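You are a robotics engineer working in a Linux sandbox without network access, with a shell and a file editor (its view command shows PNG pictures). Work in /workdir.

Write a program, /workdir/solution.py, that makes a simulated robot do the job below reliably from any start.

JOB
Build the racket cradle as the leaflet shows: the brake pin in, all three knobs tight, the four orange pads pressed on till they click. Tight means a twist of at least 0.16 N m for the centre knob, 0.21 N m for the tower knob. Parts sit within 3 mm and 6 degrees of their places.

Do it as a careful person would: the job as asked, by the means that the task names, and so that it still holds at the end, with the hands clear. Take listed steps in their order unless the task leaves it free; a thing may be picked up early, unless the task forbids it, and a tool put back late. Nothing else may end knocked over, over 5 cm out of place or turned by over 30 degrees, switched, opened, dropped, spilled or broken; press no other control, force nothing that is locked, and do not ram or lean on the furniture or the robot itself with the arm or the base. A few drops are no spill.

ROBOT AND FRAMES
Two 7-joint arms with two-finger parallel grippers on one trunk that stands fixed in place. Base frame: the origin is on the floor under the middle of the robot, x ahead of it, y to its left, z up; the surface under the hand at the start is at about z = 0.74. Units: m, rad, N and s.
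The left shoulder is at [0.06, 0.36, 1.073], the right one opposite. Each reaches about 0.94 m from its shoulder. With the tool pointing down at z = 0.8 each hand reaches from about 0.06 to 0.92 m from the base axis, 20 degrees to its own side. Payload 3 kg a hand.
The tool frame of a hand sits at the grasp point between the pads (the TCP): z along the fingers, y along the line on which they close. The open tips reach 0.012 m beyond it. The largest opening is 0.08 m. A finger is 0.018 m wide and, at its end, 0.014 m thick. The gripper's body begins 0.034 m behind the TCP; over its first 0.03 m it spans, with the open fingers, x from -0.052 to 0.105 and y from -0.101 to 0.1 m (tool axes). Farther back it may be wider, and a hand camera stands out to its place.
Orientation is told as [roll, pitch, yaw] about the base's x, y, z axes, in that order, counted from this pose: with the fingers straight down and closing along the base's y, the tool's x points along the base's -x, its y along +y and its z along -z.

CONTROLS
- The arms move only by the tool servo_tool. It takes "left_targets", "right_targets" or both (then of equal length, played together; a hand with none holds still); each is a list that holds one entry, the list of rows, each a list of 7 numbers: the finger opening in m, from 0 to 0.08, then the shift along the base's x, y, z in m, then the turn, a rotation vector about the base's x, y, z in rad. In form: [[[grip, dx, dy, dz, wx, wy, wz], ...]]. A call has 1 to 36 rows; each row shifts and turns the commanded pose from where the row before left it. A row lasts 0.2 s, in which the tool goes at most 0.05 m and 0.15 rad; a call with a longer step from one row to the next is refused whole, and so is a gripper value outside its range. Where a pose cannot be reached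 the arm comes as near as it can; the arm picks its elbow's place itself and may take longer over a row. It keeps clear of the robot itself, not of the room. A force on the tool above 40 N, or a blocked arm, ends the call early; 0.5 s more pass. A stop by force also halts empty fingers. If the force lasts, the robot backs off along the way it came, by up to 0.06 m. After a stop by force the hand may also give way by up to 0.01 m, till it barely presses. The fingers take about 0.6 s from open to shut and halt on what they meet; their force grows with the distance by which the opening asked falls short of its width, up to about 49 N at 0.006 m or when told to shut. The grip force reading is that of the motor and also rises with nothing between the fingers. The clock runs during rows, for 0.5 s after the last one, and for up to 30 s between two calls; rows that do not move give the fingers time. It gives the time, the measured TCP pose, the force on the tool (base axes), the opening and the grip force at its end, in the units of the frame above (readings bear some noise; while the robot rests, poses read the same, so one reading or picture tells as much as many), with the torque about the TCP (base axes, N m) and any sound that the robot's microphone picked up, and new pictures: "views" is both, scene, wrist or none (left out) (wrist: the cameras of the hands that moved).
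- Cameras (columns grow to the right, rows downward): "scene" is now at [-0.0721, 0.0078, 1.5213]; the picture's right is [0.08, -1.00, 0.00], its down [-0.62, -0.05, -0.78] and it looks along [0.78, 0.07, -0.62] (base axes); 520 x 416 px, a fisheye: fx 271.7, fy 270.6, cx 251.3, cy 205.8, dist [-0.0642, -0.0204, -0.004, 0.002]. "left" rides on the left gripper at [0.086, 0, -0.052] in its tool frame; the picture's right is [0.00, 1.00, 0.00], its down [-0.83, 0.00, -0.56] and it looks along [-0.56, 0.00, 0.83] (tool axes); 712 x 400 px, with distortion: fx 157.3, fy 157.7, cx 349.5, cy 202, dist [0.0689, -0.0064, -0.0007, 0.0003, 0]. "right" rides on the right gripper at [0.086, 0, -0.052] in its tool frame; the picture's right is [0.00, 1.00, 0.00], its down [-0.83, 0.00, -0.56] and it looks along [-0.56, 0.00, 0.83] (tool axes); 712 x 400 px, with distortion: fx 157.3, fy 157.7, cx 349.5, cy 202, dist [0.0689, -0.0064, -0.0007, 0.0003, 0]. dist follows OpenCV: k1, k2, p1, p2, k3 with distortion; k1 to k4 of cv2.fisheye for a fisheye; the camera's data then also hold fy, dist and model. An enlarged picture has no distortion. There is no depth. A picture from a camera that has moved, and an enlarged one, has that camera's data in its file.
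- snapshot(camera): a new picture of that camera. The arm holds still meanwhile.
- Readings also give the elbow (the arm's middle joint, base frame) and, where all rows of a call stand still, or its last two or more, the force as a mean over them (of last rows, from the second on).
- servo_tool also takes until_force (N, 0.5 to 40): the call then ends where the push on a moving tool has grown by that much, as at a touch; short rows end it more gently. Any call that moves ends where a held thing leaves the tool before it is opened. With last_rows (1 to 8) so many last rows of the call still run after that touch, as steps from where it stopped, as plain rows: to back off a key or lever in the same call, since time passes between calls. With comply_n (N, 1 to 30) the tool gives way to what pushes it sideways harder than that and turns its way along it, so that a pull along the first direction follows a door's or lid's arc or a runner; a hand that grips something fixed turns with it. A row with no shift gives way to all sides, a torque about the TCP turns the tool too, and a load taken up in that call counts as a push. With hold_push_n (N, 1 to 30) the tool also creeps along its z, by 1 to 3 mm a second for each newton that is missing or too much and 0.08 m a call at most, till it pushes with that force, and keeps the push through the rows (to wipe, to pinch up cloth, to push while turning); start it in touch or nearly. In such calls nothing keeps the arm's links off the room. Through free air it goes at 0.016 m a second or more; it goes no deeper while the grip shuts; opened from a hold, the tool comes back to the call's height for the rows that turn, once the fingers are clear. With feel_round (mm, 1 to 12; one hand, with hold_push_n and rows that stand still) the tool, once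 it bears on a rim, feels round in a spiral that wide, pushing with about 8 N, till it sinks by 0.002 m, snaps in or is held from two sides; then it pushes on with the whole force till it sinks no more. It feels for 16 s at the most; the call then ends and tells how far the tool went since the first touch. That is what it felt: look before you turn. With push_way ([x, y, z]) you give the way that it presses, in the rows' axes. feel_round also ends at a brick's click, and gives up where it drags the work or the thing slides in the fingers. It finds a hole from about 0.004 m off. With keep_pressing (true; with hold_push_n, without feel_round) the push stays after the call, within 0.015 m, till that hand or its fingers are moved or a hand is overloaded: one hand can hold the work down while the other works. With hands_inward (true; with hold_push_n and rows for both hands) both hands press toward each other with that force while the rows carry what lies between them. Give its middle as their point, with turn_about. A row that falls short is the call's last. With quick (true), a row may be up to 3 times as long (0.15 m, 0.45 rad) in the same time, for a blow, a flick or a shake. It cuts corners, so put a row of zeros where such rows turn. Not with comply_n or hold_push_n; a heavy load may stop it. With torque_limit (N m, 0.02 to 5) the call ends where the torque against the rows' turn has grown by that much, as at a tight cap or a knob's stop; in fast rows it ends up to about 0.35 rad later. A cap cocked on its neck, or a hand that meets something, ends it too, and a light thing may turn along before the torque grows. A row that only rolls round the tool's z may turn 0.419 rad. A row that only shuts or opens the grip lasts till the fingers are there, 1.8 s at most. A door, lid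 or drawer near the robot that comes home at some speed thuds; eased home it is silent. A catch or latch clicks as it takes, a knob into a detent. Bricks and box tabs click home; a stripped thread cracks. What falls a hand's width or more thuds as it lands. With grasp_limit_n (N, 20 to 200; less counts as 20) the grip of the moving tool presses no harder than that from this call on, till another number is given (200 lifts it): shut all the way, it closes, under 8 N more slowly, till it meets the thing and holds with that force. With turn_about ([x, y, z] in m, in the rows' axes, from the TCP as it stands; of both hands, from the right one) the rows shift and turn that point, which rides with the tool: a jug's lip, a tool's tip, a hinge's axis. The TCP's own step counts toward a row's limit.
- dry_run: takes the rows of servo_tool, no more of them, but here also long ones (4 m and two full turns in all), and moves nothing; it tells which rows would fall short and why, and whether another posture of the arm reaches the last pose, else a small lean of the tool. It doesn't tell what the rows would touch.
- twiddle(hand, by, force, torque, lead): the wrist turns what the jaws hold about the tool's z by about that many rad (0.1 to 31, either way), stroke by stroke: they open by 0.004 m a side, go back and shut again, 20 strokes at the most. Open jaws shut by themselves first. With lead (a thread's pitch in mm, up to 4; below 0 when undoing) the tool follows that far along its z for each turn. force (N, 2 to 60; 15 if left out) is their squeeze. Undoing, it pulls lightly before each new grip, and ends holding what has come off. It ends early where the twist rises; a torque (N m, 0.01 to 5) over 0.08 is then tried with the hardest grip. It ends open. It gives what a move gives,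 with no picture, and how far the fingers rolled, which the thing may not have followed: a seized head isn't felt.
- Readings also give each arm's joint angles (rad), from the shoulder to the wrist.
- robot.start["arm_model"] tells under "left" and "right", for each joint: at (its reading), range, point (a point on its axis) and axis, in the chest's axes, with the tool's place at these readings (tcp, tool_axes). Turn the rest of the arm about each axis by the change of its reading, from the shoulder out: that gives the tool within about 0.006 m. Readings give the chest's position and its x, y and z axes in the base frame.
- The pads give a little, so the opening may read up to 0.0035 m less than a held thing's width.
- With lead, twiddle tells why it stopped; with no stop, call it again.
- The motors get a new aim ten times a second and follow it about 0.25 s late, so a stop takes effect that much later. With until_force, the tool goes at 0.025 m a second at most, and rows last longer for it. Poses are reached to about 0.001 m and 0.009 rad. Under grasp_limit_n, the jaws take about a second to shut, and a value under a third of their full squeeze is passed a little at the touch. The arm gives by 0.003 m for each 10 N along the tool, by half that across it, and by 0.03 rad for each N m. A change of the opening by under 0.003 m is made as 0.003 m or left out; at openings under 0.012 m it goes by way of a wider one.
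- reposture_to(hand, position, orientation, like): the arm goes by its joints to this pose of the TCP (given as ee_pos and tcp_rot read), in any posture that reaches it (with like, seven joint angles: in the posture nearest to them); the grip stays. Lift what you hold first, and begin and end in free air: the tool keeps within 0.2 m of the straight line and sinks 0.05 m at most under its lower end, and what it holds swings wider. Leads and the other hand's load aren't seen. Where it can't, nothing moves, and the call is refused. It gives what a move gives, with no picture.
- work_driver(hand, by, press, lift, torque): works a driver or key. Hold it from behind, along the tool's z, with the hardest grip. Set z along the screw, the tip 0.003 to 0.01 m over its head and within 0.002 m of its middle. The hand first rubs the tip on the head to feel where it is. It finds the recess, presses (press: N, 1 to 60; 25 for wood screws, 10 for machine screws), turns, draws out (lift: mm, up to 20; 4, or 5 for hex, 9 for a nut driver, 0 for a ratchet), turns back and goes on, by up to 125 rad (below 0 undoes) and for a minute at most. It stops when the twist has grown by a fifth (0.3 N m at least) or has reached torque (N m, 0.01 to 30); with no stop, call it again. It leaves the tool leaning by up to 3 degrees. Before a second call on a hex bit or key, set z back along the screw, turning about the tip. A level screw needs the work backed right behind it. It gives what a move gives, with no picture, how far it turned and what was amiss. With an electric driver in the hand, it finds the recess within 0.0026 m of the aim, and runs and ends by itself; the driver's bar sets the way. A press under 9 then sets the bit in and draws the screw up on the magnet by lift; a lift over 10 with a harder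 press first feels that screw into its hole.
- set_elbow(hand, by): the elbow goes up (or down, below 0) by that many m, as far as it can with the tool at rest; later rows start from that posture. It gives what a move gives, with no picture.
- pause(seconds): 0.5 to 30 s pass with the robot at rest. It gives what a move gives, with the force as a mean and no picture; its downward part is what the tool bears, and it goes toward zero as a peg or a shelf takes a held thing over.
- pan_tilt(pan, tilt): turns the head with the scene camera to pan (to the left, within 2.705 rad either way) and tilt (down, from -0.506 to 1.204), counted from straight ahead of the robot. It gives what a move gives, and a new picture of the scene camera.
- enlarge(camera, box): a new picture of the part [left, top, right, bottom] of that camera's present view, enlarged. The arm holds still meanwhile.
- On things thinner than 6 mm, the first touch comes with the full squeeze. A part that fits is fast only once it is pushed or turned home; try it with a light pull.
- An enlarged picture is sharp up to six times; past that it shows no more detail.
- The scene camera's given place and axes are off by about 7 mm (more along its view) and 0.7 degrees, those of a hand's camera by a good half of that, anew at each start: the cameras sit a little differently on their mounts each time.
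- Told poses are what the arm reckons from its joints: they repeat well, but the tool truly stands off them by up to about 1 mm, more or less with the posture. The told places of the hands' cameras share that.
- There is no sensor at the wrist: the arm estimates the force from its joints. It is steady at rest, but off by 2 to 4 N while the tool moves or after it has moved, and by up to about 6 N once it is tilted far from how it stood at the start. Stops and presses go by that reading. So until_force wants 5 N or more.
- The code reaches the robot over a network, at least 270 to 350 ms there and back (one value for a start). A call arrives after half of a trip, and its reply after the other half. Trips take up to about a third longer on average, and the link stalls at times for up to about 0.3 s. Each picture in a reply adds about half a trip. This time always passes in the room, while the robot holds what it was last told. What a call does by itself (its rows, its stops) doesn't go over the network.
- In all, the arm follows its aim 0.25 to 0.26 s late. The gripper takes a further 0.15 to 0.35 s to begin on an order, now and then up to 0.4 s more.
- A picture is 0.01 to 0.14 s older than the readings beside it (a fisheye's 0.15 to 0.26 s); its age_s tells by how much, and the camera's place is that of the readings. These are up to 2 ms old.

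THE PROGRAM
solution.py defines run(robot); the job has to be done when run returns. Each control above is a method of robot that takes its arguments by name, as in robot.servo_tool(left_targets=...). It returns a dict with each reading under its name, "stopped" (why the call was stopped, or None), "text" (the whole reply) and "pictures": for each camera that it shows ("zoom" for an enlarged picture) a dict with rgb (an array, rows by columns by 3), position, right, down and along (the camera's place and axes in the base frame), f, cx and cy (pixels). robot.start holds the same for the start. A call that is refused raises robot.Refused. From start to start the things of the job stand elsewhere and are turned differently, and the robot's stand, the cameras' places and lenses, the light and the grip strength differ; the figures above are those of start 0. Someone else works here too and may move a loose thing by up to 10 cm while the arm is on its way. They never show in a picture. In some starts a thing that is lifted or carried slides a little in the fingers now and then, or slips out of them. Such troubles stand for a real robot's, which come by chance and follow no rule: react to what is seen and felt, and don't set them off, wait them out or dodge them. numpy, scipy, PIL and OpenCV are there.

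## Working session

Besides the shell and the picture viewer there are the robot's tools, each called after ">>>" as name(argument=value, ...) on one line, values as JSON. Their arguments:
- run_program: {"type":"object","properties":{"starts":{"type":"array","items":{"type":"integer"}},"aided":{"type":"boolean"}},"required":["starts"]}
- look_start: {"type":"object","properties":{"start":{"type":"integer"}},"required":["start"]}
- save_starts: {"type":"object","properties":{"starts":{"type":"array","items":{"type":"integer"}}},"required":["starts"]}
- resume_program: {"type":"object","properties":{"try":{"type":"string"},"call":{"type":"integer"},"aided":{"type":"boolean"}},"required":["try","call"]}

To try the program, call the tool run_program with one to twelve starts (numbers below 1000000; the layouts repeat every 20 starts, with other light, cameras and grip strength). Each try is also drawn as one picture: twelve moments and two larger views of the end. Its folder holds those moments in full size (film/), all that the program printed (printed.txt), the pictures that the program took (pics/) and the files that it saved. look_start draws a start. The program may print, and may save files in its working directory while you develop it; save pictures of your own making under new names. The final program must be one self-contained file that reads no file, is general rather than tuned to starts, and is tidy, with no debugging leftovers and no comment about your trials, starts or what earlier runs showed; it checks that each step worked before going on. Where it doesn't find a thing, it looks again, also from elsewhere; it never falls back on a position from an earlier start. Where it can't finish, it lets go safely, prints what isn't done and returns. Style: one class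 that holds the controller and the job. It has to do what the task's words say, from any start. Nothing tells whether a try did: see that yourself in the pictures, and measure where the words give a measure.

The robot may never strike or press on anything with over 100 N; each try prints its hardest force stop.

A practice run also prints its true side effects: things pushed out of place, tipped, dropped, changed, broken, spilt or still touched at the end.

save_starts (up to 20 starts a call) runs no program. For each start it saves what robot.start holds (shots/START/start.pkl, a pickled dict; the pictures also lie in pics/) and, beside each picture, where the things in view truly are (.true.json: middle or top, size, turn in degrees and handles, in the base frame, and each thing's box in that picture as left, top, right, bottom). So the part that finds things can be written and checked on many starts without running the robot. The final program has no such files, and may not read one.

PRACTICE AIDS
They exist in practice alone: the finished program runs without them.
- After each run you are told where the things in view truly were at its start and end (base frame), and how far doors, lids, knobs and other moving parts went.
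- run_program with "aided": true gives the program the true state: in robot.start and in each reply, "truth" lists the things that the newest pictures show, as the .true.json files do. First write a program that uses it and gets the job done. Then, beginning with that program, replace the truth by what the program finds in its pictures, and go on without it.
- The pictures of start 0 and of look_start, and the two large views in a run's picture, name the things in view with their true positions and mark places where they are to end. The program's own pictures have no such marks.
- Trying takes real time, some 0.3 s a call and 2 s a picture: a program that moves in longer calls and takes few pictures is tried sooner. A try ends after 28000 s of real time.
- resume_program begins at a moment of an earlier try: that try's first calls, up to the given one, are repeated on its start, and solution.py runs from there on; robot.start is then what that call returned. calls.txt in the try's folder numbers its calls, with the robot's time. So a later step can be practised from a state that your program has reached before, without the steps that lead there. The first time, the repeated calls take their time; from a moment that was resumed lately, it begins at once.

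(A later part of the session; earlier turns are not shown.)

```bash
cd /workdir; cat src/b_models.py src/d_finding.py
```

```text
# ------------------------------------------------------------------------------------------ models

UPRIGHT = np.eye(3)
UPSIDE_DOWN = rot(HALF_TURN, 0, 0)
ON_SIDE = rot(QUARTER_TURN, 0, 0)
ON_END = rot(0, QUARTER_TURN, 0)


def base_shape():
    solids = [box('green', (-100, 100), (-60, 60), (0, 21.5), edges='hs', pitch=8),
              column('green', 23.6, 21.5, 40, edges='h'),
              box('yellow', (42, 68), (-13, 13), (21.5, 47), edges='hs'),
              column('metal', 8, 40, 58.7, edges='s'), column('metal', 8, 58.7, 60, tip=6.7, edges='f'),
              column('metal', 4, 60, 78, edges='s', pitch=1.5), column('metal', 4, 78, 79, tip=3, edges='h')]
    return body(solids, [rim(4.7, 47, (55, 0))], colour='green', count=1, rests=[(UPRIGHT, 2 * np.pi)])


def ring_shape():
    return body([column('white', 23, 0, 9)], [rim(8.55, 9), rim(8.55, 0, facing=-1)], colour='white', count=1,
                rests=[(UPRIGHT, 0), (ON_SIDE, HALF_TURN)])


def bar_shape():
    solids = [box('grey', (-180, 180), (-22.5, 22.5), (0, 12), edges='hs', pitch=8)]
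    for side in (-1, 1):
        for x, radius, top, chamfer in ((160, 4, 101, 1), (138, 3, 84, 1.4)):
            solids += [column('metal', radius, 12, top - chamfer, (side * x, 0), edges='s'),
                       column('metal', radius, top - chamfer, top, (side * x, 0), radius - chamfer, edges='h')]
    return body(solids, [rim(8.6, 12), rim(4.9, 12, (55, 0)), rim(4.9, 12, (-55, 0))], colour='grey', count=1,
                rests=[(UPRIGHT, HALF_TURN), (ON_SIDE, 2 * np.pi)])


def pin_shape():
    solids = [column('metal', 2.45, 0, 1.5, tip=4, edges='f'), column('metal', 4, 1.5, 39, edges='s', pitch=2),
              column('yellow', 9, 39, 57, pitch=2)]
    leaning = [(rot(angle, 0, 0), 2 * np.pi) for angle in (0.5, 1.0, QUARTER_TURN)]
    return body(solids, colour='yellow', count=1, rests=[(UPRIGHT, 0), *leaning, (UPSIDE_DOWN, 0)])


def knob_shape(colour, radius, count):
    radii = radius - 1.2 * np.maximum(np.cos(np.arange(64) * np.pi / 4), 0) ** 1.5
    outline = circle(radii, count=64)
    solids = [column(colour, 0.6 * radius, 0, 4, edges='f'), prism(colour, outline, 4, 16.8, edges='f'),
              prism(colour, outline, 16.8, 18, circle(radii - 0.8, count=64), edges='fh')]
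    return body(solids, [rim(5.7, 18, count=32), rim(4.05, 18, count=32), rim(4.05, 0, facing=-1)], colour=colour,
                count=count, rests=[(UPRIGHT, np.pi / 4), (UPSIDE_DOWN, np.pi / 4), (ON_SIDE, 2 * np.pi)])


def block_shape():
    rims = [rim(4.7, z, (x, 0), facing) for x in (-11, 11) for z, facing in ((50, 1), (0, -1))]
    return body([box('green', (-23, 23), (-16, 16), (0, 50))], rims, colour='green', count=2,
                rests=[(UPRIGHT, HALF_TURN), (ON_SIDE, HALF_TURN), (ON_END, HALF_TURN)])


def arm_shape():
    leg = np.array([(-10, 20), (-55.4, 92.5), (-64.2, 99.3), (-75.2, 94.4), (-76.2, 84.5), (-34, 20)])
    solids = [box('blue', (-34, 14), (-20, 20), (0, 10), pitch=2.5)]
    for side in (-1, 1):
        at = (-66.4, side * 88.5)
        solids += [prism('blue', (leg * (1, side))[::side], 0, 10, edges='fh', pitch=5),
                   column('metal', 5.9, 10, 40.6, at, edges='hs'), column('metal', 3.4, 40.6, 54.6, at, edges='s'),
                   column('metal', 3.4, 54.6, 56, at, 2.1, edges='h')]
    rims = [rim(radius, z, (x, 0), facing) for radius, x in ((4.5, 0), (3.5, -22)) for z, facing in ((10, 1), (0, -1))]
    return body(solids, rims, colour='blue', count=2,
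                rests=[(UPRIGHT, 2 * np.pi), (rot(0, 2.6, 0), 2 * np.pi), (rot(0, -1.65, 0), 2 * np.pi)])


def support_shape():
    solids = [box('black', (-55, 14), (-13, 13), (0, 12)), box('black', (-54.5, -46), (-8.6, 8.6), (12, 53.5)),
              box('metal', (-46, -44.2), (-8, 8), (35.3, 51.6))]
    rims = [rim(radius, z, (x, 0), facing) for radius, x in ((4.5, 0), (3.5, -22)) for z, facing in ((12, 1), (0, -1))]
    rests = [UPRIGHT, ON_SIDE, ON_SIDE.T, ON_END.T, rot(0, 2.52, 0)]
    return body(solids, rims, colour='black', count=2, rests=[(rest, 2 * np.pi) for rest in rests])


def pad_shape():
    solids = [column('orange', 12, 0, 8, pitch=2), column('orange', 12, 8, 13, tip=8.5, edges='s', pitch=2),
              column('orange', 8.5, 13, 18, tip=12, edges='s', pitch=2), column('orange', 12, 18, 26, edges='fs', pitch=2),
              column('orange', 12, 26, 27, tip=11, edges='fh')]
    return body(solids, [rim(3.9, 0, facing=-1, count=32)], colour='orange', count=4,
                rests=[(UPRIGHT, 0), (UPSIDE_DOWN, 0), (ON_SIDE, 2 * np.pi)])


def tray_shape(half, *extras):
    solids = [box('wood', (-154, 154), (-half, half), (0, 8), edges='h', pitch=10), *extras]
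    solids += [box('wood', x, (-half, half), (0, 12), edges='h', pitch=10) for x in ((-160, -154), (154, 160))]
    return body(solids, colour='wood', count=1, rests=[(UPRIGHT, 0)])


def leaflet_shape():
    """The leaflet stands like a tent; its ridge runs along y."""
    foot = np.array([(0, -210), (200, -210), (200, 210), (0, 210)], float)
    tent = prism('paper', foot, 0, 280, foot * (0.01, 1) + (99, 0), edges='fs', pitch=12)
    return body([tent], colour='paper', count=1, rests=[])


def hand_shape(opening):
    """The fingers and the lower end of the palm, in the tool frame."""
    def patch(x, y0, y1, side=1, out=0):
        return (np.array([(-x, y0), (x, y0), (x, y1), (-x, y1)]) + (0, out))[::side] * (1, side)

    solids = [prism('hand', patch(31, -102, 102), -60, -36, patch(21, -101, 101), edges='')]
    for side in (-1, 1):
        finger = side, opening / 2
        solids += [prism('hand', patch(9, 0, 14.2, *finger), -7, 10, edges=''),
                   prism('hand', patch(10.5, 9, 26.5, *finger), -25, -7, patch(9, 6, 14.2, *finger), edges=''),
                   prism('hand', patch(10.5, 9, 26.5, *finger), -37, -25, edges='')]
    return Record(solids=solids, middle=np.zeros(3), radius=1000.0)


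SHAPES = {'base': base_shape(), 'left tray': tray_shape(110), 'leaflet': leaflet_shape(), 'bar': bar_shape(),
          'right tray': tray_shape(105, box('wood', (99, 125), (-78, -52), (8, 38))),
          'arm': arm_shape(), 'block': block_shape(), 'support': support_shape(), 'ring': ring_shape(),
          'centre knob': knob_shape('red', 19, 1), 'tower knob': knob_shape('black', 16, 2),
          'pad': pad_shape(), 'pin': pin_shape()}
TRAYS = ('left tray', 'right tray')
FIXTURES = ('base', 'leaflet', *TRAYS)
PARTS = ('bar', 'arm', 'block', 'centre knob', 'pad', 'tower knob', 'support', 'ring', 'pin')


def thing_of(kind, pose):
    return Record(kind=kind, shape=SHAPES[kind], pose=pose, carrier=None, seat=None, score=0.0)


def copied(thing, **changes):
    return Record(**{**vars(thing), **changes})


# ---------------------------------------------------------------------------------- finding things

TABLE_TINT = np.array([0.13, 0.27])
FAR = 1100.0


def within(view, bounds):
    """Tells which pixels look at the part of the table between two corners."""
    grid = np.stack(np.meshgrid(np.arange(0, view.size[0], 4), np.arange(0, view.size[1], 4)), -1)
    ground = on_level(view, grid, TABLE + 10)[..., :2]
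    mask = ((ground > bounds[0]) & (ground < bounds[1])).all(-1).astype(np.uint8)
    return cv2.resize(mask, tuple(view.size), interpolation=cv2.INTER_NEAREST) > 0


def tints(rgb):
    """log(red / green) and log(green / blue) of each pixel, and its lightness."""
    level = np.log(cv2.GaussianBlur(rgb.astype(np.float32), (0, 0), 1.0) + 6)
    return level[..., :2] - level[..., 1:], level[..., 1]


def table_tint(view, bounds):
    """The tint of the bare table in this camera, against which all colours are told."""
    values = tints(view.rgb)[0][(view.rgb.max(2) < 248) & (view.rgb[..., 1] > 90) & within(view, bounds)][::7]
    tint = TABLE_TINT
    for width in (0.13, 0.1, 0.07, 0.05, 0.04):
        near = values[norm(values - tint) < width]
        tint = np.median(near, 0) if len(near) > 30 else tint
    return tint


def without_holes(mask):
    outlines, family = cv2.findContours(mask.astype(np.uint8), cv2.RETR_CCOMP, cv2.CHAIN_APPROX_SIMPLE)
    holes = [hole for hole, parent in zip(outlines, family[0, :, 3] if outlines else [])
             if parent >= 0 and cv2.contourArea(hole) < 0.4 * cv2.contourArea(outlines[parent])]
    return cv2.drawContours(mask.astype(np.uint8), holes, -1, 1, -1) > 0


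def colour_masks(view, tint):
    values, light = tints(view.rgb)
    red, yellow = values[..., 0] - tint[0], values[..., 1] - tint[1]
    light = light - np.percentile(light[::4, ::4], 80)
    glare = (view.rgb[..., 1] > 248) & (view.rgb[..., 2] < 238)
    plain = (red + yellow < -0.11) & (yellow < -0.06) & (yellow > -0.4) & (red > -0.22) & ~glare
    green = (red < -0.17 - 0.2 * np.maximum(yellow - 0.4, 0)) & (yellow > -0.13)
    black = plain & (light < -0.2) | (light < -1.5) & (np.abs(red) < 0.17) & (np.abs(yellow) < 0.33)
    return {'green': green,
            'blue': (yellow < -0.36) & (red < 0),
            'yellow': (yellow > 0.22) & (red < 0.1 + 0.05 * yellow) & ~green,
            'orange': (red > 0.27) & (red + yellow > 0.68) & (red < 0.45 + 0.4 * yellow) & (light > -2),
            'red': without_holes((red > 0.5) & (red > 0.45 + 0.4 * yellow)),
            'wood': (red > 0.11) & (red < 0.36) & (yellow > 0.05) & (yellow < 0.55),
            'room': (red > -0.17) & (red < 0.075) & (np.abs(yellow) < 0.085) | glare,
            'black': without_holes(black), 'white': without_holes(plain & (light > -0.8)),
            'grey': plain, 'metal': plain, 'paper': plain & (light > -0.8), 'vague': plain | (light < -1.2)}


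def outline(view, thing, canvas, value, colour=None, origin=(0, 0), scale=1.0):
    """Paints the thing's solids, or those of one colour, as the view shows them."""
    for solid in thing.shape.solids:
        if colour in (None, solid.colour):
            corners = apply(thing.pose, solid.corners)
            if ((corners - view.pose[:3, 3]) @ view.pose[:3, 2]).max() > 5:
                pixels = np.clip((project(view, corners) - origin) * scale, -4000, 4000)
                cv2.fillConvexPoly(canvas, cv2.convexHull((pixels * 8).astype(np.int32)), value, cv2.LINE_8, 3)
    return canvas


def plan_view(view, corners, cell):
    """A camera at the view's place that looks straight down on the table between two corners."""
    plan = Record(pose=frame(view.pose[:3, 3], np.diag([1.0, -1, -1])), f=(view.pose[2, 3] - TABLE) / cell, axis=0)
    pixels = project(plan, np.c_[corners, [TABLE, TABLE]])
    plan.axis, plan.size = -pixels.min(0), np.ptp(pixels, axis=0).astype(int)
    plan.source = project(view, on_level(plan, np.dstack(np.meshgrid(*map(np.arange, plan.size))), TABLE))
    return plan


def floor_at(point, things):
    """The height of the table, tray or base plate under a point."""
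    height = TABLE
    for thing in things:
        if thing.kind in ('base', *TRAYS):
            plate = thing.shape.solids[0].corners.max(0)
            if (np.abs(apply(inverse(thing.pose), point)[:2]) < plate[:2]).all():
                height = max(height, thing.pose[2, 3] + plate[2])
    return height


def resting(shape, axes, spot, things):
    """The pose in which a shape with these axes rests with its middle over the spot."""
    place = np.r_[spot[:2], 0] - axes @ shape.middle
    place[2] = floor_at(np.r_[spot[:2], TABLE], things) - (shape.corners @ axes[2]).min()
    return frame(place, axes)


def resting_on_sight(view, shape, axes, pixel, things):
    pose = resting(shape, axes, on_level(view, pixel, TABLE + 20), things)
    for _ in range(2):
        pose = resting(shape, axes, on_level(view, pixel, apply(pose, shape.middle)[2]), things)
    return pose


def rest_axes(shape, step):
    for index, (rest, period) in enumerate(shape.rests):
        for yaw in np.arange(0, max(period, 1e-3) - 1e-6, step):
            yield index, rot(0, 0, yaw) @ rest


def outline_guesses(view, kind, patch, evidence, things):
    """Slides the outline of every resting pose over a patch of pixels, and rates the best overlap of each."""
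    shape = SHAPES[kind]
    colours = sorted({solid.colour for solid in shape.solids}, key=lambda colour: colour != shape.colour)
    ground = on_level(view, patch, TABLE)
    spot = np.median(ground, 0)
    cell = min(shape.radius / 22, 1.2 if kind == 'pin' else 5)
    room = 1.5 * shape.radius * np.array([[-1], [1]])
    plan = plan_view(view, np.percentile(ground[:, :2], (1, 99), axis=0) + room, cell)
    window = np.dstack([cv2.remap(evidence(colour), plan.source.astype(np.float32), None, cv2.INTER_LINEAR)
                        for colour in colours])
    guesses = []
    for rest, axes in rest_axes(shape, 0.175 if kind == 'pin' else np.clip(9 / shape.radius, 0.06, 0.26)):
        thing = thing_of(kind, resting_on_sight(plan, shape, axes, project(plan, spot), things))
        pixels = project(plan, apply(thing.pose, shape.corners))
        corner = pixels.min(0)
        label = np.zeros(np.minimum(np.ptp(pixels, axis=0) + 2, plan.size).astype(int)[::-1], np.uint8)
        for index, colour in enumerate(colours, 1):
            outline(plan, thing, label, index, colour, corner)
        stamp = np.dstack([label == index + 1 for index in range(len(colours))]).astype(np.float32)
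        _, overlap, _, at = cv2.minMaxLoc(cv2.matchTemplate(window, stamp, cv2.TM_CCORR))
        if overlap > 0.12 * (label == 1).sum():
            thing.pose = resting_on_sight(plan, shape, axes, project(plan, centre(thing)) + at - corner, things)
            thing.rest, thing.score = rest, overlap
            guesses.append(thing)
    return guesses


def agreement(view, thing, things):
    """The share of a thing's edges that the picture bears out; a part that hardly shows gets little."""
    found, expected = edge_support(view, thing, things, max(1.2, 0.3 / pixel_size(view, centre(thing))))
    if thing.kind not in FIXTURES and not thing.carrier:
        expected = max(expected, 0.6 * len(facing_edges(thing.shape, apply(inverse(thing.pose), view.pose[:3, 3]))))
    return found / (expected + 6)


def colour_share(view, thing, things):
    area = outline(view, thing, np.zeros(view.size[::-1] // 2, np.uint8), 1, thing.shape.colour, scale=0.5)
    for other in (*view.screens, *things):
        if other is not thing and other.kind not in FIXTURES and centre(other)[2] > centre(thing)[2]:
            outline(view, other, area, 0, scale=0.5)
    filled = view.masks[thing.shape.colour][::2, ::2][:area.shape[0], :area.shape[1]][area > 0]
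    return filled.sum() / (len(filled) + 1)


def rate(views, thing, things):
    """Rates a pose by its edges and by the colour within its outline."""
    thing.score = np.mean([agreement(view, thing, things) * min(1.0, 0.25 + colour_share(view, thing, things))
                           for view in views])
    return thing.score


def shown_share(view, thing, things):
    facing = facing_edges(thing.shape, apply(inverse(thing.pose), view.pose[:3, 3]))
    return len(visible_edges(view, thing, things)) / (len(facing) + 1)


def settle(views, thing, things, doubt=3.0):
    """Fits a thing as it rests and, if it is loose, as leaning too; keeps the clearly better fit."""
    reaches = reaches_for(views[0], thing, doubt)
    height, tilt = (0.01, 1e-4) if thing.kind in FIXTURES else (0.1 if len(views) == 1 else 0.6, 0.002)
    refine(views, thing, [2 * doubt, 2 * doubt, height, tilt, tilt, 0.3], reaches, things)
    if rate(views, thing, things) > 0.2 and thing.kind not in FIXTURES:
        free, others = copied(thing), [other for other in things if other is not thing]
        refine(views, free, [5, 5, 4, 0.25, 0.25, 0.3], reaches, others)
        sunk = TABLE - apply(free.pose, free.shape.corners)[:, 2].min()
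        if rate(views, free, others) > thing.score + 0.04 and sunk < 3:
            thing.pose, thing.score = free.pose, free.score
    return thing.score


def hole_contrast(view, thing, z):
    """How much darker the middle of a round part's end face at height z is than the face around it."""
    outward = thing.pose[:3, 2] * np.sign(z - thing.shape.middle[2])
    if unit(view.pose[:3, 3] - apply(thing.pose, (0, 0, z))) @ outward < 0.12:
        return None
    spots = [project(view, apply(thing.pose, np.c_[circle(radius, count=12), np.full(12, z)])) for radius in (1.8, 7)]
    inner, outer = (sample(view.tones[..., 0], spot[None]) for spot in spots)
    return 1 - np.median(inner) / np.median(outer)


def find_hole_end(views, pad):
    """Turns a pad's pose end for end if the views show its hole at the top, or none at the bottom."""
    doubts = [side * (contrast - 0.08) for view in views for side, z in ((-1, 0), (1, 2 * pad.shape.middle[2]))
              if (contrast := hole_contrast(view, pad, z)) is not None]
    if sum(doubts) > 0:
        pad.pose = pad.pose @ turned(np.eye(4), (HALF_TURN, 0, 0), pad.shape.middle)


def best_fit(view, guesses, things):
    """Of the guesses with the best outlines, refines those whose edges agree most and returns the best."""
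    guesses = sorted(guesses, key=lambda thing: -thing.score)
    first = {thing.rest: thing for thing in guesses[::-1] if thing.score > 0.6 * guesses[0].score}
    guesses = [thing for thing in guesses[:24] if thing.score > 0.8 * guesses[0].score]
    rough = {}
    for thing in guesses:
        found, expected = edge_support(view, thing, things, max(1.5, 1.0 / pixel_size(view, centre(thing))))
        rough[id(thing)] = found / (expected + 6) + 0.5 * thing.score / guesses[0].score
    finalists = {id(thing): thing for thing in (*sorted(guesses, key=lambda t: -rough[id(t)])[:4], *first.values())}
    doubt = np.clip(0.08 * guesses[0].shape.radius, 3, 10)
    return max(finalists.values(), key=lambda thing: settle([view], thing, things, doubt))


def detect(view, kind, things, bounds, least=0.42):
    """Finds the things of a kind that the view shows within the bounds, apart from those already known."""
    shape, found = SHAPES[kind], []
    taken = np.zeros(view.size[::-1], np.uint8)
    for thing in (*view.screens, *things):
        if thing.kind == 'base' and shape.colour != 'green':
            outline(view, thing, outline(view, thing, taken, 1, 'yellow'), 1, 'metal')
        elif thing.kind not in TRAYS:
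            outline(view, thing, taken, 1)
    allowed = within(view, bounds)
    spent = ~allowed

    def evidence(colour):
        against = -1.0 * view.masks['room'] if kind in FIXTURES else np.where(view.masks['vague'], -0.25, -1.0)
        weight = (0.5, -0.1) if colour == 'metal' else (np.where(patch | (colour != shape.colour), 1.0, 0.4), against)
        return np.where(covered, 0, np.where(view.masks[colour] & allowed, *weight)).astype(np.float32)

    for _ in range(2 * shape.count + 4):
        covered = cv2.dilate(taken, np.ones((3, 3))) > 0
        mask = (view.masks[shape.colour] & ~covered & ~spent).astype(np.uint8)
        mask = cv2.morphologyEx(cv2.morphologyEx(mask, cv2.MORPH_OPEN, np.ones((3, 3))), cv2.MORPH_CLOSE, np.ones((5, 5)))
        count, labels, stats, middles = cv2.connectedComponentsWithStats(mask)
        ground = on_level(view, middles[1:], TABLE + 15) if count > 1 else []
        sizes = [area * pixel_size(view, spot) ** 2 * (sight(view, middle) @ view.pose[:3, 2]) / shape.area
                 for area, spot, middle in zip(stats[1:, 4], ground, middles[1:])]
        fitting = [index for index, size in enumerate(sizes, 1) if 0.15 < size < 7 and stats[index, 4] > 20]
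        if not fitting or len(found) > shape.count:
            break
        index = min(fitting, key=lambda i: abs(np.log(sizes[i - 1])))
        patch = labels == index
        guesses = outline_guesses(view, kind, np.argwhere(patch)[::3, ::-1], evidence, things)
        best = best_fit(view, guesses, [*things, *found]) if guesses else None
        if best and best.score > least:
            found.append(best)
            taken |= cv2.dilate(outline(view, best, np.zeros_like(taken), 1), np.ones((3, 3)))
        if not best or best.score <= least or sizes[index - 1] < 1.3:
            spent |= patch
    return sorted(found, key=lambda thing: -thing.score)


def find_leaflet(view, things, bounds):
    """Finds the leaflet by its foot: the straight near edge of the largest patch of paper."""
    mask = (view.masks['paper'] & within(view, bounds)).astype(np.uint8)
    for thing in (*view.screens, *things):
        mask &= 1 - cv2.dilate(outline(view, thing, np.zeros_like(mask), 1), np.ones((5, 5)))
    mask = cv2.morphologyEx(cv2.morphologyEx(mask, cv2.MORPH_OPEN, np.ones((3, 3))), cv2.MORPH_CLOSE, np.ones((9, 9)))
    found = []
    for patch in cv2.findContours(mask, cv2.RETR_EXTERNAL, cv2.CHAIN_APPROX_NONE)[0]:
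        ground = on_level(view, patch[:, 0], TABLE)
        turns = [ground @ rot(0, 0, yaw) for yaw in np.arange(-40, 41) / 80]
        feet = [points[points[:, 0] < points[:, 0].min() + 12] for points in turns]
        best = int(np.argmax([np.exp((foot[:, 0].min() - foot[:, 0]) / 12).sum() for foot in feet]))
        axes, foot = rot(0, 0, (best - 40) / 80), feet[best]
        found.append(thing_of('leaflet', frame(axes @ (foot.min(0) + foot.max(0)) / 2, axes)))
        found[-1].score = 1 - abs(np.ptp(foot[:, 1]) / np.ptp(SHAPES['leaflet'].corners[:, 1]) - 1)
    return sorted([thing for thing in found if thing.score > 0.5], key=lambda thing: -thing.score)


def table_bounds(views, base):
    """The table's near right and far left corner, from the place and the length of its front edge."""
    xs, ys = np.arange(centre(base)[0] - 50, 100, -3.0), centre(base)[1] + np.arange(-1000, 1001, 10.0)
    cells = np.stack(np.meshgrid(xs, ys, TABLE, indexing='ij'), -1)[:, :, 0]
    drop = np.zeros((len(xs) - 8, len(ys)))
    for view in views:
        pixels = project(view, cells)
        light = np.log(sample(view.tones[..., 1], pixels))
        drop = np.maximum(drop, (light[:-8] - light[8:]) * in_picture(view, pixels[8:]))
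    strength = np.percentile(drop[:, 50:140], 30, axis=1)
    rows = np.flatnonzero(strength >= 0.7 * strength.max())
    row = int(np.median(rows[rows < rows[0] + 10]))
    edge = cv2.morphologyEx((drop[row] > 0.3 * strength[row]).astype(np.uint8), cv2.MORPH_CLOSE, np.ones((25, 1)))
    gaps = np.r_[0, np.flatnonzero(edge == 0), len(ys) - 1]
    return np.array([(xs[row + 4], ys[gaps[gaps < 100].max()] + 5), (FAR, ys[gaps[gaps > 100].min()] - 5)])
```

```bash
cd /workdir; cat src/c_edges.py; cat dev/sim.py; cat dev/mk.py dev/ed.py dev/st.py
```

```text
# ------------------------------------------------------------------------------------ edge fitting

def view_of(picture, mount):
    """A picture with its camera's pose, corrected by the error found for the camera's mount."""
    axes = Rotation.from_matrix(np.array([picture['right'], picture['down'], picture['along']]).T).as_matrix()
    told = frame(np.array(picture['position']) * 1000, axes)
    rgb = np.asarray(picture['rgb'])
    tones = cv2.GaussianBlur(np.sqrt(rgb.astype(np.float32) + 4), (0, 0), 0.8)
    grain = float(np.median(norm(tones[::3, 1::3][:, :-1] - tones[::3, ::3][:, :tones[:, 1::3].shape[1] - 1])))
    return Record(rgb=rgb, tones=tones, faint=max(0.1, 2.2 * grain), told=told, pose=told @ mount, screens=[],
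                  f=picture['f'], axis=np.array([picture['cx'], picture['cy']]), size=np.array(rgb.shape[1::-1]))


def project(view, points):
    local = (points - view.pose[:3, 3]) @ view.pose[:3, :3]
    return local[..., :2] / np.maximum(local[..., 2:], 5) * view.f + view.axis


def in_picture(view, pixels, border=0):
    return ((pixels >= border) & (pixels < view.size - border)).all(-1)


def sight(view, pixels):
    """The directions in which the pixels look."""
    flat = (np.asarray(pixels, float) - view.axis) / view.f
    return unit(np.concatenate([flat, np.ones(flat.shape[:-1] + (1,))], -1) @ view.pose[:3, :3].T)


def on_level(view, pixels, z):
    """Where the pixels' lines of sight meet the level plane at height z."""
    way = sight(view, pixels)
    return view.pose[:3, 3] + way * ((z - view.pose[2, 3]) / np.minimum(way[..., 2:], -0.05))


def pixel_size(view, point):
    return norm(point - view.pose[:3, 3]) * (unit(point - view.pose[:3, 3]) @ view.pose[:3, 2]) / view.f


def facing_edges(shape, eye):
    """The edge samples of a shape that show from a point in its own frame."""
    edges = shape.edges
    way = unit(eye - edges[:, :3])
    one, other = (way * edges[:, 6:9]).sum(1), (way * edges[:, 9:12]).sum(1)
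    edges = edges[np.where(edges[:, 12] > 0, one * other < 0, np.maximum(one, other) > 0.1)]
    return edges[~hidden(shape.solids, edges[:, :3], eye)]


def visible_edges(view, thing, screens=()):
    """The edge samples of a thing that show in the view, in the thing's own frame."""
    eye = view.pose[:3, 3]
    edges = facing_edges(thing.shape, apply(inverse(thing.pose), eye))
    edges = edges[in_picture(view, project(view, apply(thing.pose, edges[:, :3])), 4)]
    for screen in (*view.screens, *screens):
        to_thing, to_screen = centre(thing) - eye, centre(screen) - eye
        spread = thing.shape.radius / norm(to_thing) + screen.shape.radius / norm(to_screen)
        if screen is not thing and len(edges) and norm(unit(to_thing) - unit(to_screen)) < 1.3 * spread:
            back = inverse(screen.pose)
            edges = edges[~hidden(screen.shape.solids, apply(back @ thing.pose, edges[:, :3]), apply(back, eye))]
    return edges


def sample(image, pixels):
    return cv2.remap(image, pixels.astype(np.float32), None, cv2.INTER_LINEAR, borderMode=cv2.BORDER_REPLICATE)


def projected_edges(view, pose, edges):
    """Edge samples as points in the room and as pixels, with the picture's directions along and across them."""
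    points = apply(pose, edges[:, :3])
    pixels = project(view, points)
    along = unit(project(view, points + 0.1 * edges[:, 3:6] @ pose[:3, :3].T) - pixels)
    return points, pixels, along, along[:, ::-1] * (-1, 1)


def match_edges(view, pose, edges, reach):
    """Looks across each edge sample for the picture's edge, up to reach pixels away."""
    points, pixels, along, across = projected_edges(view, pose, edges)
    steps = np.arange(-reach - 1, reach + 1.01, 0.5)
    lines = pixels[:, None] + steps[:, None] * across[:, None]
    rows = [sample(view.tones, lines + side * along[:, None]) for side in (-1.5, 0, 1.5)]
    mean = sum(rows) / 3
    slope = norm(mean[:, 2:] - mean[:, :-2])
    peak = (slope[:, 1:-1] > slope[:, :-2]) & (slope[:, 1:-1] >= slope[:, 2:])
    strength = np.maximum(slope[:, 1:-1] - norm(rows[2] - rows[0])[:, 2:-2] * 0.6, 0) * peak
    steps = steps[2:-2]
    best = (np.minimum(strength, 1.2) * np.exp(-(steps / reach) ** 2)).argmax(1)
    before, at, after = (slope[np.arange(len(best)), best + i] for i in range(3))
    miss = steps[best] + np.clip(0.25 * (before - after) / np.minimum(before - 2 * at + after, -1e-6), -0.5, 0.5)
    weight = np.clip(strength[np.arange(len(best)), best] / view.faint - 0.5, 0, 2) / 2
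    return Record(points=points, pixels=pixels, across=across, miss=miss, weight=weight)


def edge_support(view, thing, screens=(), slack=1.2):
    """How many of a thing's edge samples the picture bears out, and how many should show."""
    edges = visible_edges(view, thing, screens)
    if len(edges) < 8:
        return 0.0, max(len(edges), 1)
    match = match_edges(view, thing.pose, edges, round(2 * slack))
    return float((np.minimum(2 * match.weight, 1) * np.exp(-(match.miss / slack) ** 2 / 2)).sum()), len(edges)


def pull(view, match, about, reach):
    """Weighted equations that move a thing's edges onto those of the picture: a shift and a turn about a point."""
    axes = view.pose[:3, :3]
    depth = (match.points - view.pose[:3, 3]) @ axes[:, 2]
    flat = (match.pixels - view.axis) / view.f
    slope = np.c_[match.across, -(match.across * flat).sum(1)] @ axes.T * (view.f / depth)[:, None]
    weight = match.weight / (1 + (match.miss / max(0.5, reach / 3)) ** 2)
    weight = np.sqrt(weight * 60 / (60 + weight.sum())) / max(0.4, reach / 4)
    return np.c_[slope, cross(match.points - about, slope)] * weight[:, None], match.miss * weight


def refine(views, thing, doubt, reaches, screens=(), axes=np.eye(3)):
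    """Fits a thing's pose to the edges in the views.

    doubt holds how far the present pose may be off: three shifts and three turns along the given axes.
    """
    prior = np.kron(np.eye(2), axes.T) / np.array(doubt, float)[:, None]
    moved = np.zeros(6)
    for index, reach in enumerate(reaches):
        if index % 3 == 0:
            samples = [(view, visible_edges(view, thing, screens)) for view in views]
        about = centre(thing)
        parts = [pull(view, match_edges(view, thing.pose, edges, reach), about, reach)
                 for view, edges in samples if len(edges)]
        step = np.linalg.lstsq(np.vstack([prior] + [a for a, _ in parts]),
                               np.concatenate([-prior @ moved] + [b for _, b in parts]), rcond=None)[0]
        thing.pose = shifted(turned(thing.pose, step[3:], about), step[:3])
        moved += step


def slide(view, thing, span, screens=()):
    """Shifts a thing on the level, by up to span mm, to where its edges meet most of the picture's."""
    edges = visible_edges(view, thing, screens)
    if len(edges) < 8:
        return
    points, _, _, across = projected_edges(view, thing.pose, edges[::len(edges) // 250 + 1])
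    ticks = np.linspace(-span, span, 25)
    shifts = np.stack(np.meshgrid(ticks, ticks, 0), -1).reshape(-1, 3)
    gap = np.clip(span / 16 / pixel_size(view, centre(thing)), 1, 12)
    soft, pixels = cv2.GaussianBlur(view.tones, (0, 0), 0.6 * gap), project(view, points + shifts[:, None])
    steps = [norm(sample(soft, pixels + gap * way) - sample(soft, pixels - gap * way))
             for way in (across, across[:, ::-1] * (-1, 1))]
    thing.pose = shifted(thing.pose, shifts[np.sqrt(np.clip(steps[0] - 0.7 * steps[1], 0, 1.5)).sum(1).argmax()])


def reaches_for(view, thing, doubt):
    """Search widths in pixels that narrow down from a doubt in mm."""
    widest = np.clip(doubt / pixel_size(view, centre(thing)), 3, 24)
    return [int(round(reach)) for reach in np.geomspace(widest, 2, 6)]


def sighting(view, thing, things):
    """The picture's edges that belong to a thing, found while the camera's pose is still uncertain; or None."""
    seen, others = copied(thing), [other for other in things if other is not thing]
    slide(view, seen, 16, others)
    refine([view], seen, [3, 3, 4, 0.02, 0.02, 0.05], reaches_for(view, seen, 2.5), others)
    edges = visible_edges(view, seen, others)
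    if len(edges) < 40 or edge_support(view, seen, others)[0] < 0.55 * len(edges):
        return None
    match = match_edges(view, seen.pose, edges, 2)
    return Record(view=view, thing=thing, spots=edges[:, :3], across=match.across, weight=match.weight,
                  found=match.pixels + match.miss[:, None] * match.across)


def fit_mount(sightings, things, mount):
    """Fits the camera's place on its hand, and the level places of the things, to sightings from all round."""
    doubt = np.r_[[5] * 3, [0.006] * 3, [30, 30, 0.05, 1e-3, 1e-3, 1] * len(things)]
    moved = np.r_[mount[:3, 3], rotvec(mount[:3, :3]), np.zeros(6 * len(things))]
    for reach in (60, 30, 15, 8, 5, 4, 4):
        rows, misses = [np.diag(1 / doubt)], [-moved / doubt]
        for seen in sightings:
            view, first = seen.view, 6 + 6 * [thing is seen.thing for thing in things].index(True)
            view.pose = view.told @ mount
            seen.points = apply(seen.thing.pose, seen.spots)
            seen.pixels = project(view, seen.points)
            seen.miss = ((seen.found - seen.pixels) * seen.across).sum(1)
            slopes, miss = pull(view, seen, centre(seen.thing), reach)
            row = np.zeros((len(miss), len(doubt)))
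            row[:, first:first + 6] = slopes
            row[:, :6] = -pull(view, seen, view.pose[:3, 3], reach)[0] @ np.kron(np.eye(2), view.pose[:3, :3])
            rows.append(row * max(1, reach / 4))
            misses.append(miss * max(1, reach / 4))
        step = np.linalg.lstsq(np.vstack(rows), np.concatenate(misses), rcond=None)[0]
        moved += step
        mount = mount @ frame(step[:3], rot(*step[3:6]))
        for thing, part in zip(things, step[6:].reshape(-1, 6)):
            thing.pose = shifted(turned(thing.pose, part[3:], centre(thing)), part[:3])
    return mount


"""offline planning simulation: sim.py layouts seeds [v] ; vision is stubbed, motion follows the IK"""
exec(open('/workdir/dev/st.py').read())
import collections, traceback
RNG=np.random.default_rng(0)
def slide(*a,**k): pass
def refine(views,thing,doubt,*a,**k): pass
def agreement(*a): return .8
def shown_share(*a): return .5
def detect(*a,**k): return []
def find_hole_end(*a): pass
def edge_support(*a): return 1,1
def rate(views,thing,things): thing.score=.8; return .8
def settle(views,thing,things,doubt=3):
    thing.true=getattr(thing,'true',thing.pose)
    thing.pose=shifted(turned(thing.true,RNG.normal(0,.004,3),centre(thing)),RNG.normal(0,.6,3)); thing.score=.8; return .8
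class Robot(Fake):
    want=0; w={'left':80,'right':80}
    def servo_tool(s,**a):
        h='left' if 'left_targets' in a else 'right'; r=Fake.servo_tool(s,**a)
        r[h+'_gripper_width']=max(r[h+'_gripper_width'],s.want/1e3)
        if a.get('until_force',0)>20: r['heard']='snap'
        return r
    def twiddle(s,hand,**a): return dict(s.reply(hand),text='torque asked for')
class Sim(CradleBuilder):
    verbose=False
    def note(s,*a):
        s.notes.append(' '.join(short(x) for x in a))
        if s.verbose: print('   ',s.notes[-1])
    def picture(s,hand,*a):
        s.pics+=1; return Record(screens=[None],pose=s.tool(hand)@hand.camera,f=500)
    def notice(s,*a):
        for t in s.loose(): t.score=.8
        if s.dropped: s.things.append(s.dropped); s.dropped=None
    def gauge_grasp(s,hand): pass
    def measure_grasp(s,hand):
        hand.grasp=shifted(hand.grasp,RNG.normal(0,.3,3)*(1,0,1))
        if s.step==s.drop_step and hand.held.kind!='bar':
            s.drop_step=None; p=hand.held; hand.held=None; s.robot.want=0
            a,b=p.pose[:3,3],s.tool(hand)[:3,3]; s.lost_at=a+RNG.uniform(0,1)*(b-a)
            s.dropped=s.scatter(p,s.lost_at,120,True); s.note('DROP',p); raise RuntimeError('dev slip')
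    def height_over(s,part,*a):
        part.pose=part.carrier.pose@part.seat; CradleBuilder.height_over(s,part,*a); part.pose=part.carrier.pose@part.seat; return 0.0
    def scatter(s,p,at,far,tumble):
        others=s.without(p); H=height_map(others); F=height_map([t for t in others if t.kind in TRAYS])
        for _ in range(500):
            d=RNG.normal(size=2); spot=at[:2]+unit(d)*far*np.sqrt(RNG.uniform())
            rests=[r for r,_ in p.shape.rests if p.kind!='pin' or abs(r[2,2])<.01]
            axes=rot(0,0,RNG.uniform(0,6.28))@rests[RNG.integers(len(rests))] if tumble else rot(0,0,RNG.uniform(-.5,.5))@p.pose[:3,:3]
            T=resting(p.shape,axes,spot,others); pts=apply(T,p.shape.skin)
            if overlap(widened(H,2),pts)<.5 and (pts[:,:2]>s.bounds[0]).all() and (pts[:,:2]<s.bounds[1]).all():
                p.pose=p.true=T; break
        p.score=.8; return p
    def take(s,part,plan,*a,**k):
        s.robot.want=plan.grip.width
        if s.verbose: s.note('take',part,plan)
        return CradleBuilder.take(s,part,plan,*a,**k)
    def let_go(s,hand,*a):
        s.robot.want=0; p=CradleBuilder.let_go(s,hand,*a)
        if apply(p.pose,p.shape.corners)[:,2].min()<TABLE+20 and p.kind!='pin':
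            ups=np.vstack([r[2]@likenesses(p.kind)[:,:3,:3] for r,_ in p.shape.rests]); up=ups[(ups@p.pose[2,:3]).argmax()]
            p.pose=resting(p.shape,rot(*swing(p.pose[:3,:3]@up,UP))@p.pose[:3,:3],centre(p),s.without(p))
        p.true=p.pose; return p
    def put_down(s,part,plan,*a,**k):
        s.note('put',part,plan.hand,plan.seat); s.puts+=1; return CradleBuilder.put_down(s,part,plan,*a,**k)
    def inspect(s,hand,part):
        if s.step==s.move_step:
            s.move_step=None; s.scatter(part,centre(part),100,False); s.note('MOVE',part)
        return CradleBuilder.inspect(s,hand,part)
    def mount(s,kind,*a):
        s.step+=1
        if s.verbose: print('step',s.step,kind)
        return CradleBuilder.mount(s,kind,*a)
    def survey(s): pass
def make(layout,seed):
    global RNG; RNG=np.random.default_rng(seed*100+layout)
    f=sorted(glob.glob('/workdir/runs/02[34]_start%d/state_*.pkl'%layout))[0]
    R=Robot(layout); c=Sim(R); vars(c).update(pickle.load(open(f,'rb')))
    for t in c.things: t.shape=SHAPES[t.kind]
    for h in c.hands: R.q[h.name]=c.joints(h); R.ch[h.name]=h.chain; c.readings.update(R.reply(h.name))
    fresh=Sim(R)
    for h,g in zip(c.hands,fresh.hands): h.home=g.home; [setattr(h,k,v) for k,v in vars(g).items() if not hasattr(h,k)]
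    c.notes=[]; c.pics=c.puts=0; c.step=-1; c.dropped=None
    c.move_step=RNG.integers(16) if seed else None; c.drop_step=RNG.integers(16) if seed%2==0 and seed else None
    c.missing=[k for k in PARTS for _ in range(SHAPES[k].count-len(c.of(k)))]
    for k in c.missing: c.things.append(c.scatter(thing_of(k,np.eye(4)),centre(c.of(TRAYS[k not in TIPPING])[0]),130,False))
    return c
def one(a):
    global print
    import builtins
    c=make(*a); t=time.process_time(); out=[]
    print=lambda *x: (out.append(' '.join(map(str,x))),Sim.verbose and builtins.print(*x))
    try: c.build()
    except Exception: out.append(traceback.format_exc()[-600:])
    print=builtins.print
    ok=out[-1]=='The cradle is built.'; cnt=collections.Counter(o.replace('; trying again','').split('. Not done')[0] for o in out if 'dev slip' not in o and o!='The cradle is built.')
    return ok,'%d/%d %s cpu%.0f calls%s puts%d %s %s %s'%(*a,'ok' if ok else 'FAIL@%d'%c.step,time.process_time()-t,c.robot.n,c.puts,c.missing or '',dict(cnt) or '','' if ok else [n for n in c.notes if n[:4] in('MOVE','DROP')])
if __name__=='__main__':
    rng=lambda s:[i for a in s.split(',') for i in (range(int(a.split('-')[0]),int(a.split('-')[-1])+1))]
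    jobs=[(l,s) for s in rng(sys.argv[2]) for l in rng(sys.argv[1])]; Sim.verbose='v' in sys.argv[3:]
    import multiprocessing as mp
    res=[]
    for ok,line in (map(one,jobs) if len(jobs)==1 else mp.Pool(2).imap(one,jobs)):
        res.append(ok)
        if not('q' in sys.argv[3:] and ok and '{' not in line): print(line[:420],flush=True)
    print(sum(res),'of',len(res))
"""mk.py [final] [resume=path] [stop=n] : builds solution.py from src"""
import sys,glob,subprocess
code=''.join(open(f).read() for f in sorted(glob.glob('/workdir/src/*.py')))
open('/workdir/build.py','w').write(code)
a=dict(x.split('=') if '=' in x else (x,1) for x in sys.argv[1:])
if 'final' not in a:
    app=open('/workdir/dev/appendix.py').read()
    if 'resume' in a: app=app.replace('RESUME = None','RESUME = %r'%('/workdir/runs/'+a['resume']))
    if 'stop' in a: app=app.replace('STOP_AFTER = None','STOP_AFTER = '+a['stop'])
    code+=app
    if 'extra' in a: code+=open('/workdir/dev/'+a['extra']).read()
compile(code,'solution.py','exec')
open('/workdir/solution.py','w').write(code)
print('built',len(code.split('\n')),'lines',a)
"""tiny edit helpers: with Ed('f_job') as e: e.rep(old,new); e.swap(start,end,new)"""
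class Ed:
    def __init__(s,n): s.p='/workdir/'+(n if '.' in n else 'src/'+n+'.py')
    def __enter__(s): s.s=open(s.p).read(); return s
    def __exit__(s,t,*a):
        if t is None: open(s.p,'w').write(s.s)
    def rep(s,a,b,n=1):
        assert s.s.count(a)>=1,('missing',a)
        assert n==0 or s.s.count(a)==n,('count',s.s.count(a),a)
        s.s=s.s.replace(a,b)
    def swap(s,a,b,new):
        i=s.s.index(a); j=s.s.index(b,i+1); s.s=s.s[:i]+new+s.s[j:]
"""offline: load a pickled state into a builder with a fake robot: c=state('014_start0',80)"""
exec(open('/workdir/dev/t12.py').read().split("if __name__")[0])
exec(open('/workdir/dev/appendix.py').read().split('def draw')[0].replace("open('log.txt', 'w')","sys.stdout"))
def state(run,call):
    R=Fake(int(run.split('start')[1])%20); c=CradleBuilder(R); vars(c).update(pickle.load(open('/workdir/runs/%s/state_%04d.pkl'%(run,call),'rb')))
    for t in c.things: t.shape=SHAPES[t.kind]
    for h in c.hands: R.q[h.name]=c.joints(h); R.ch[h.name]=h.chain
    return c
```

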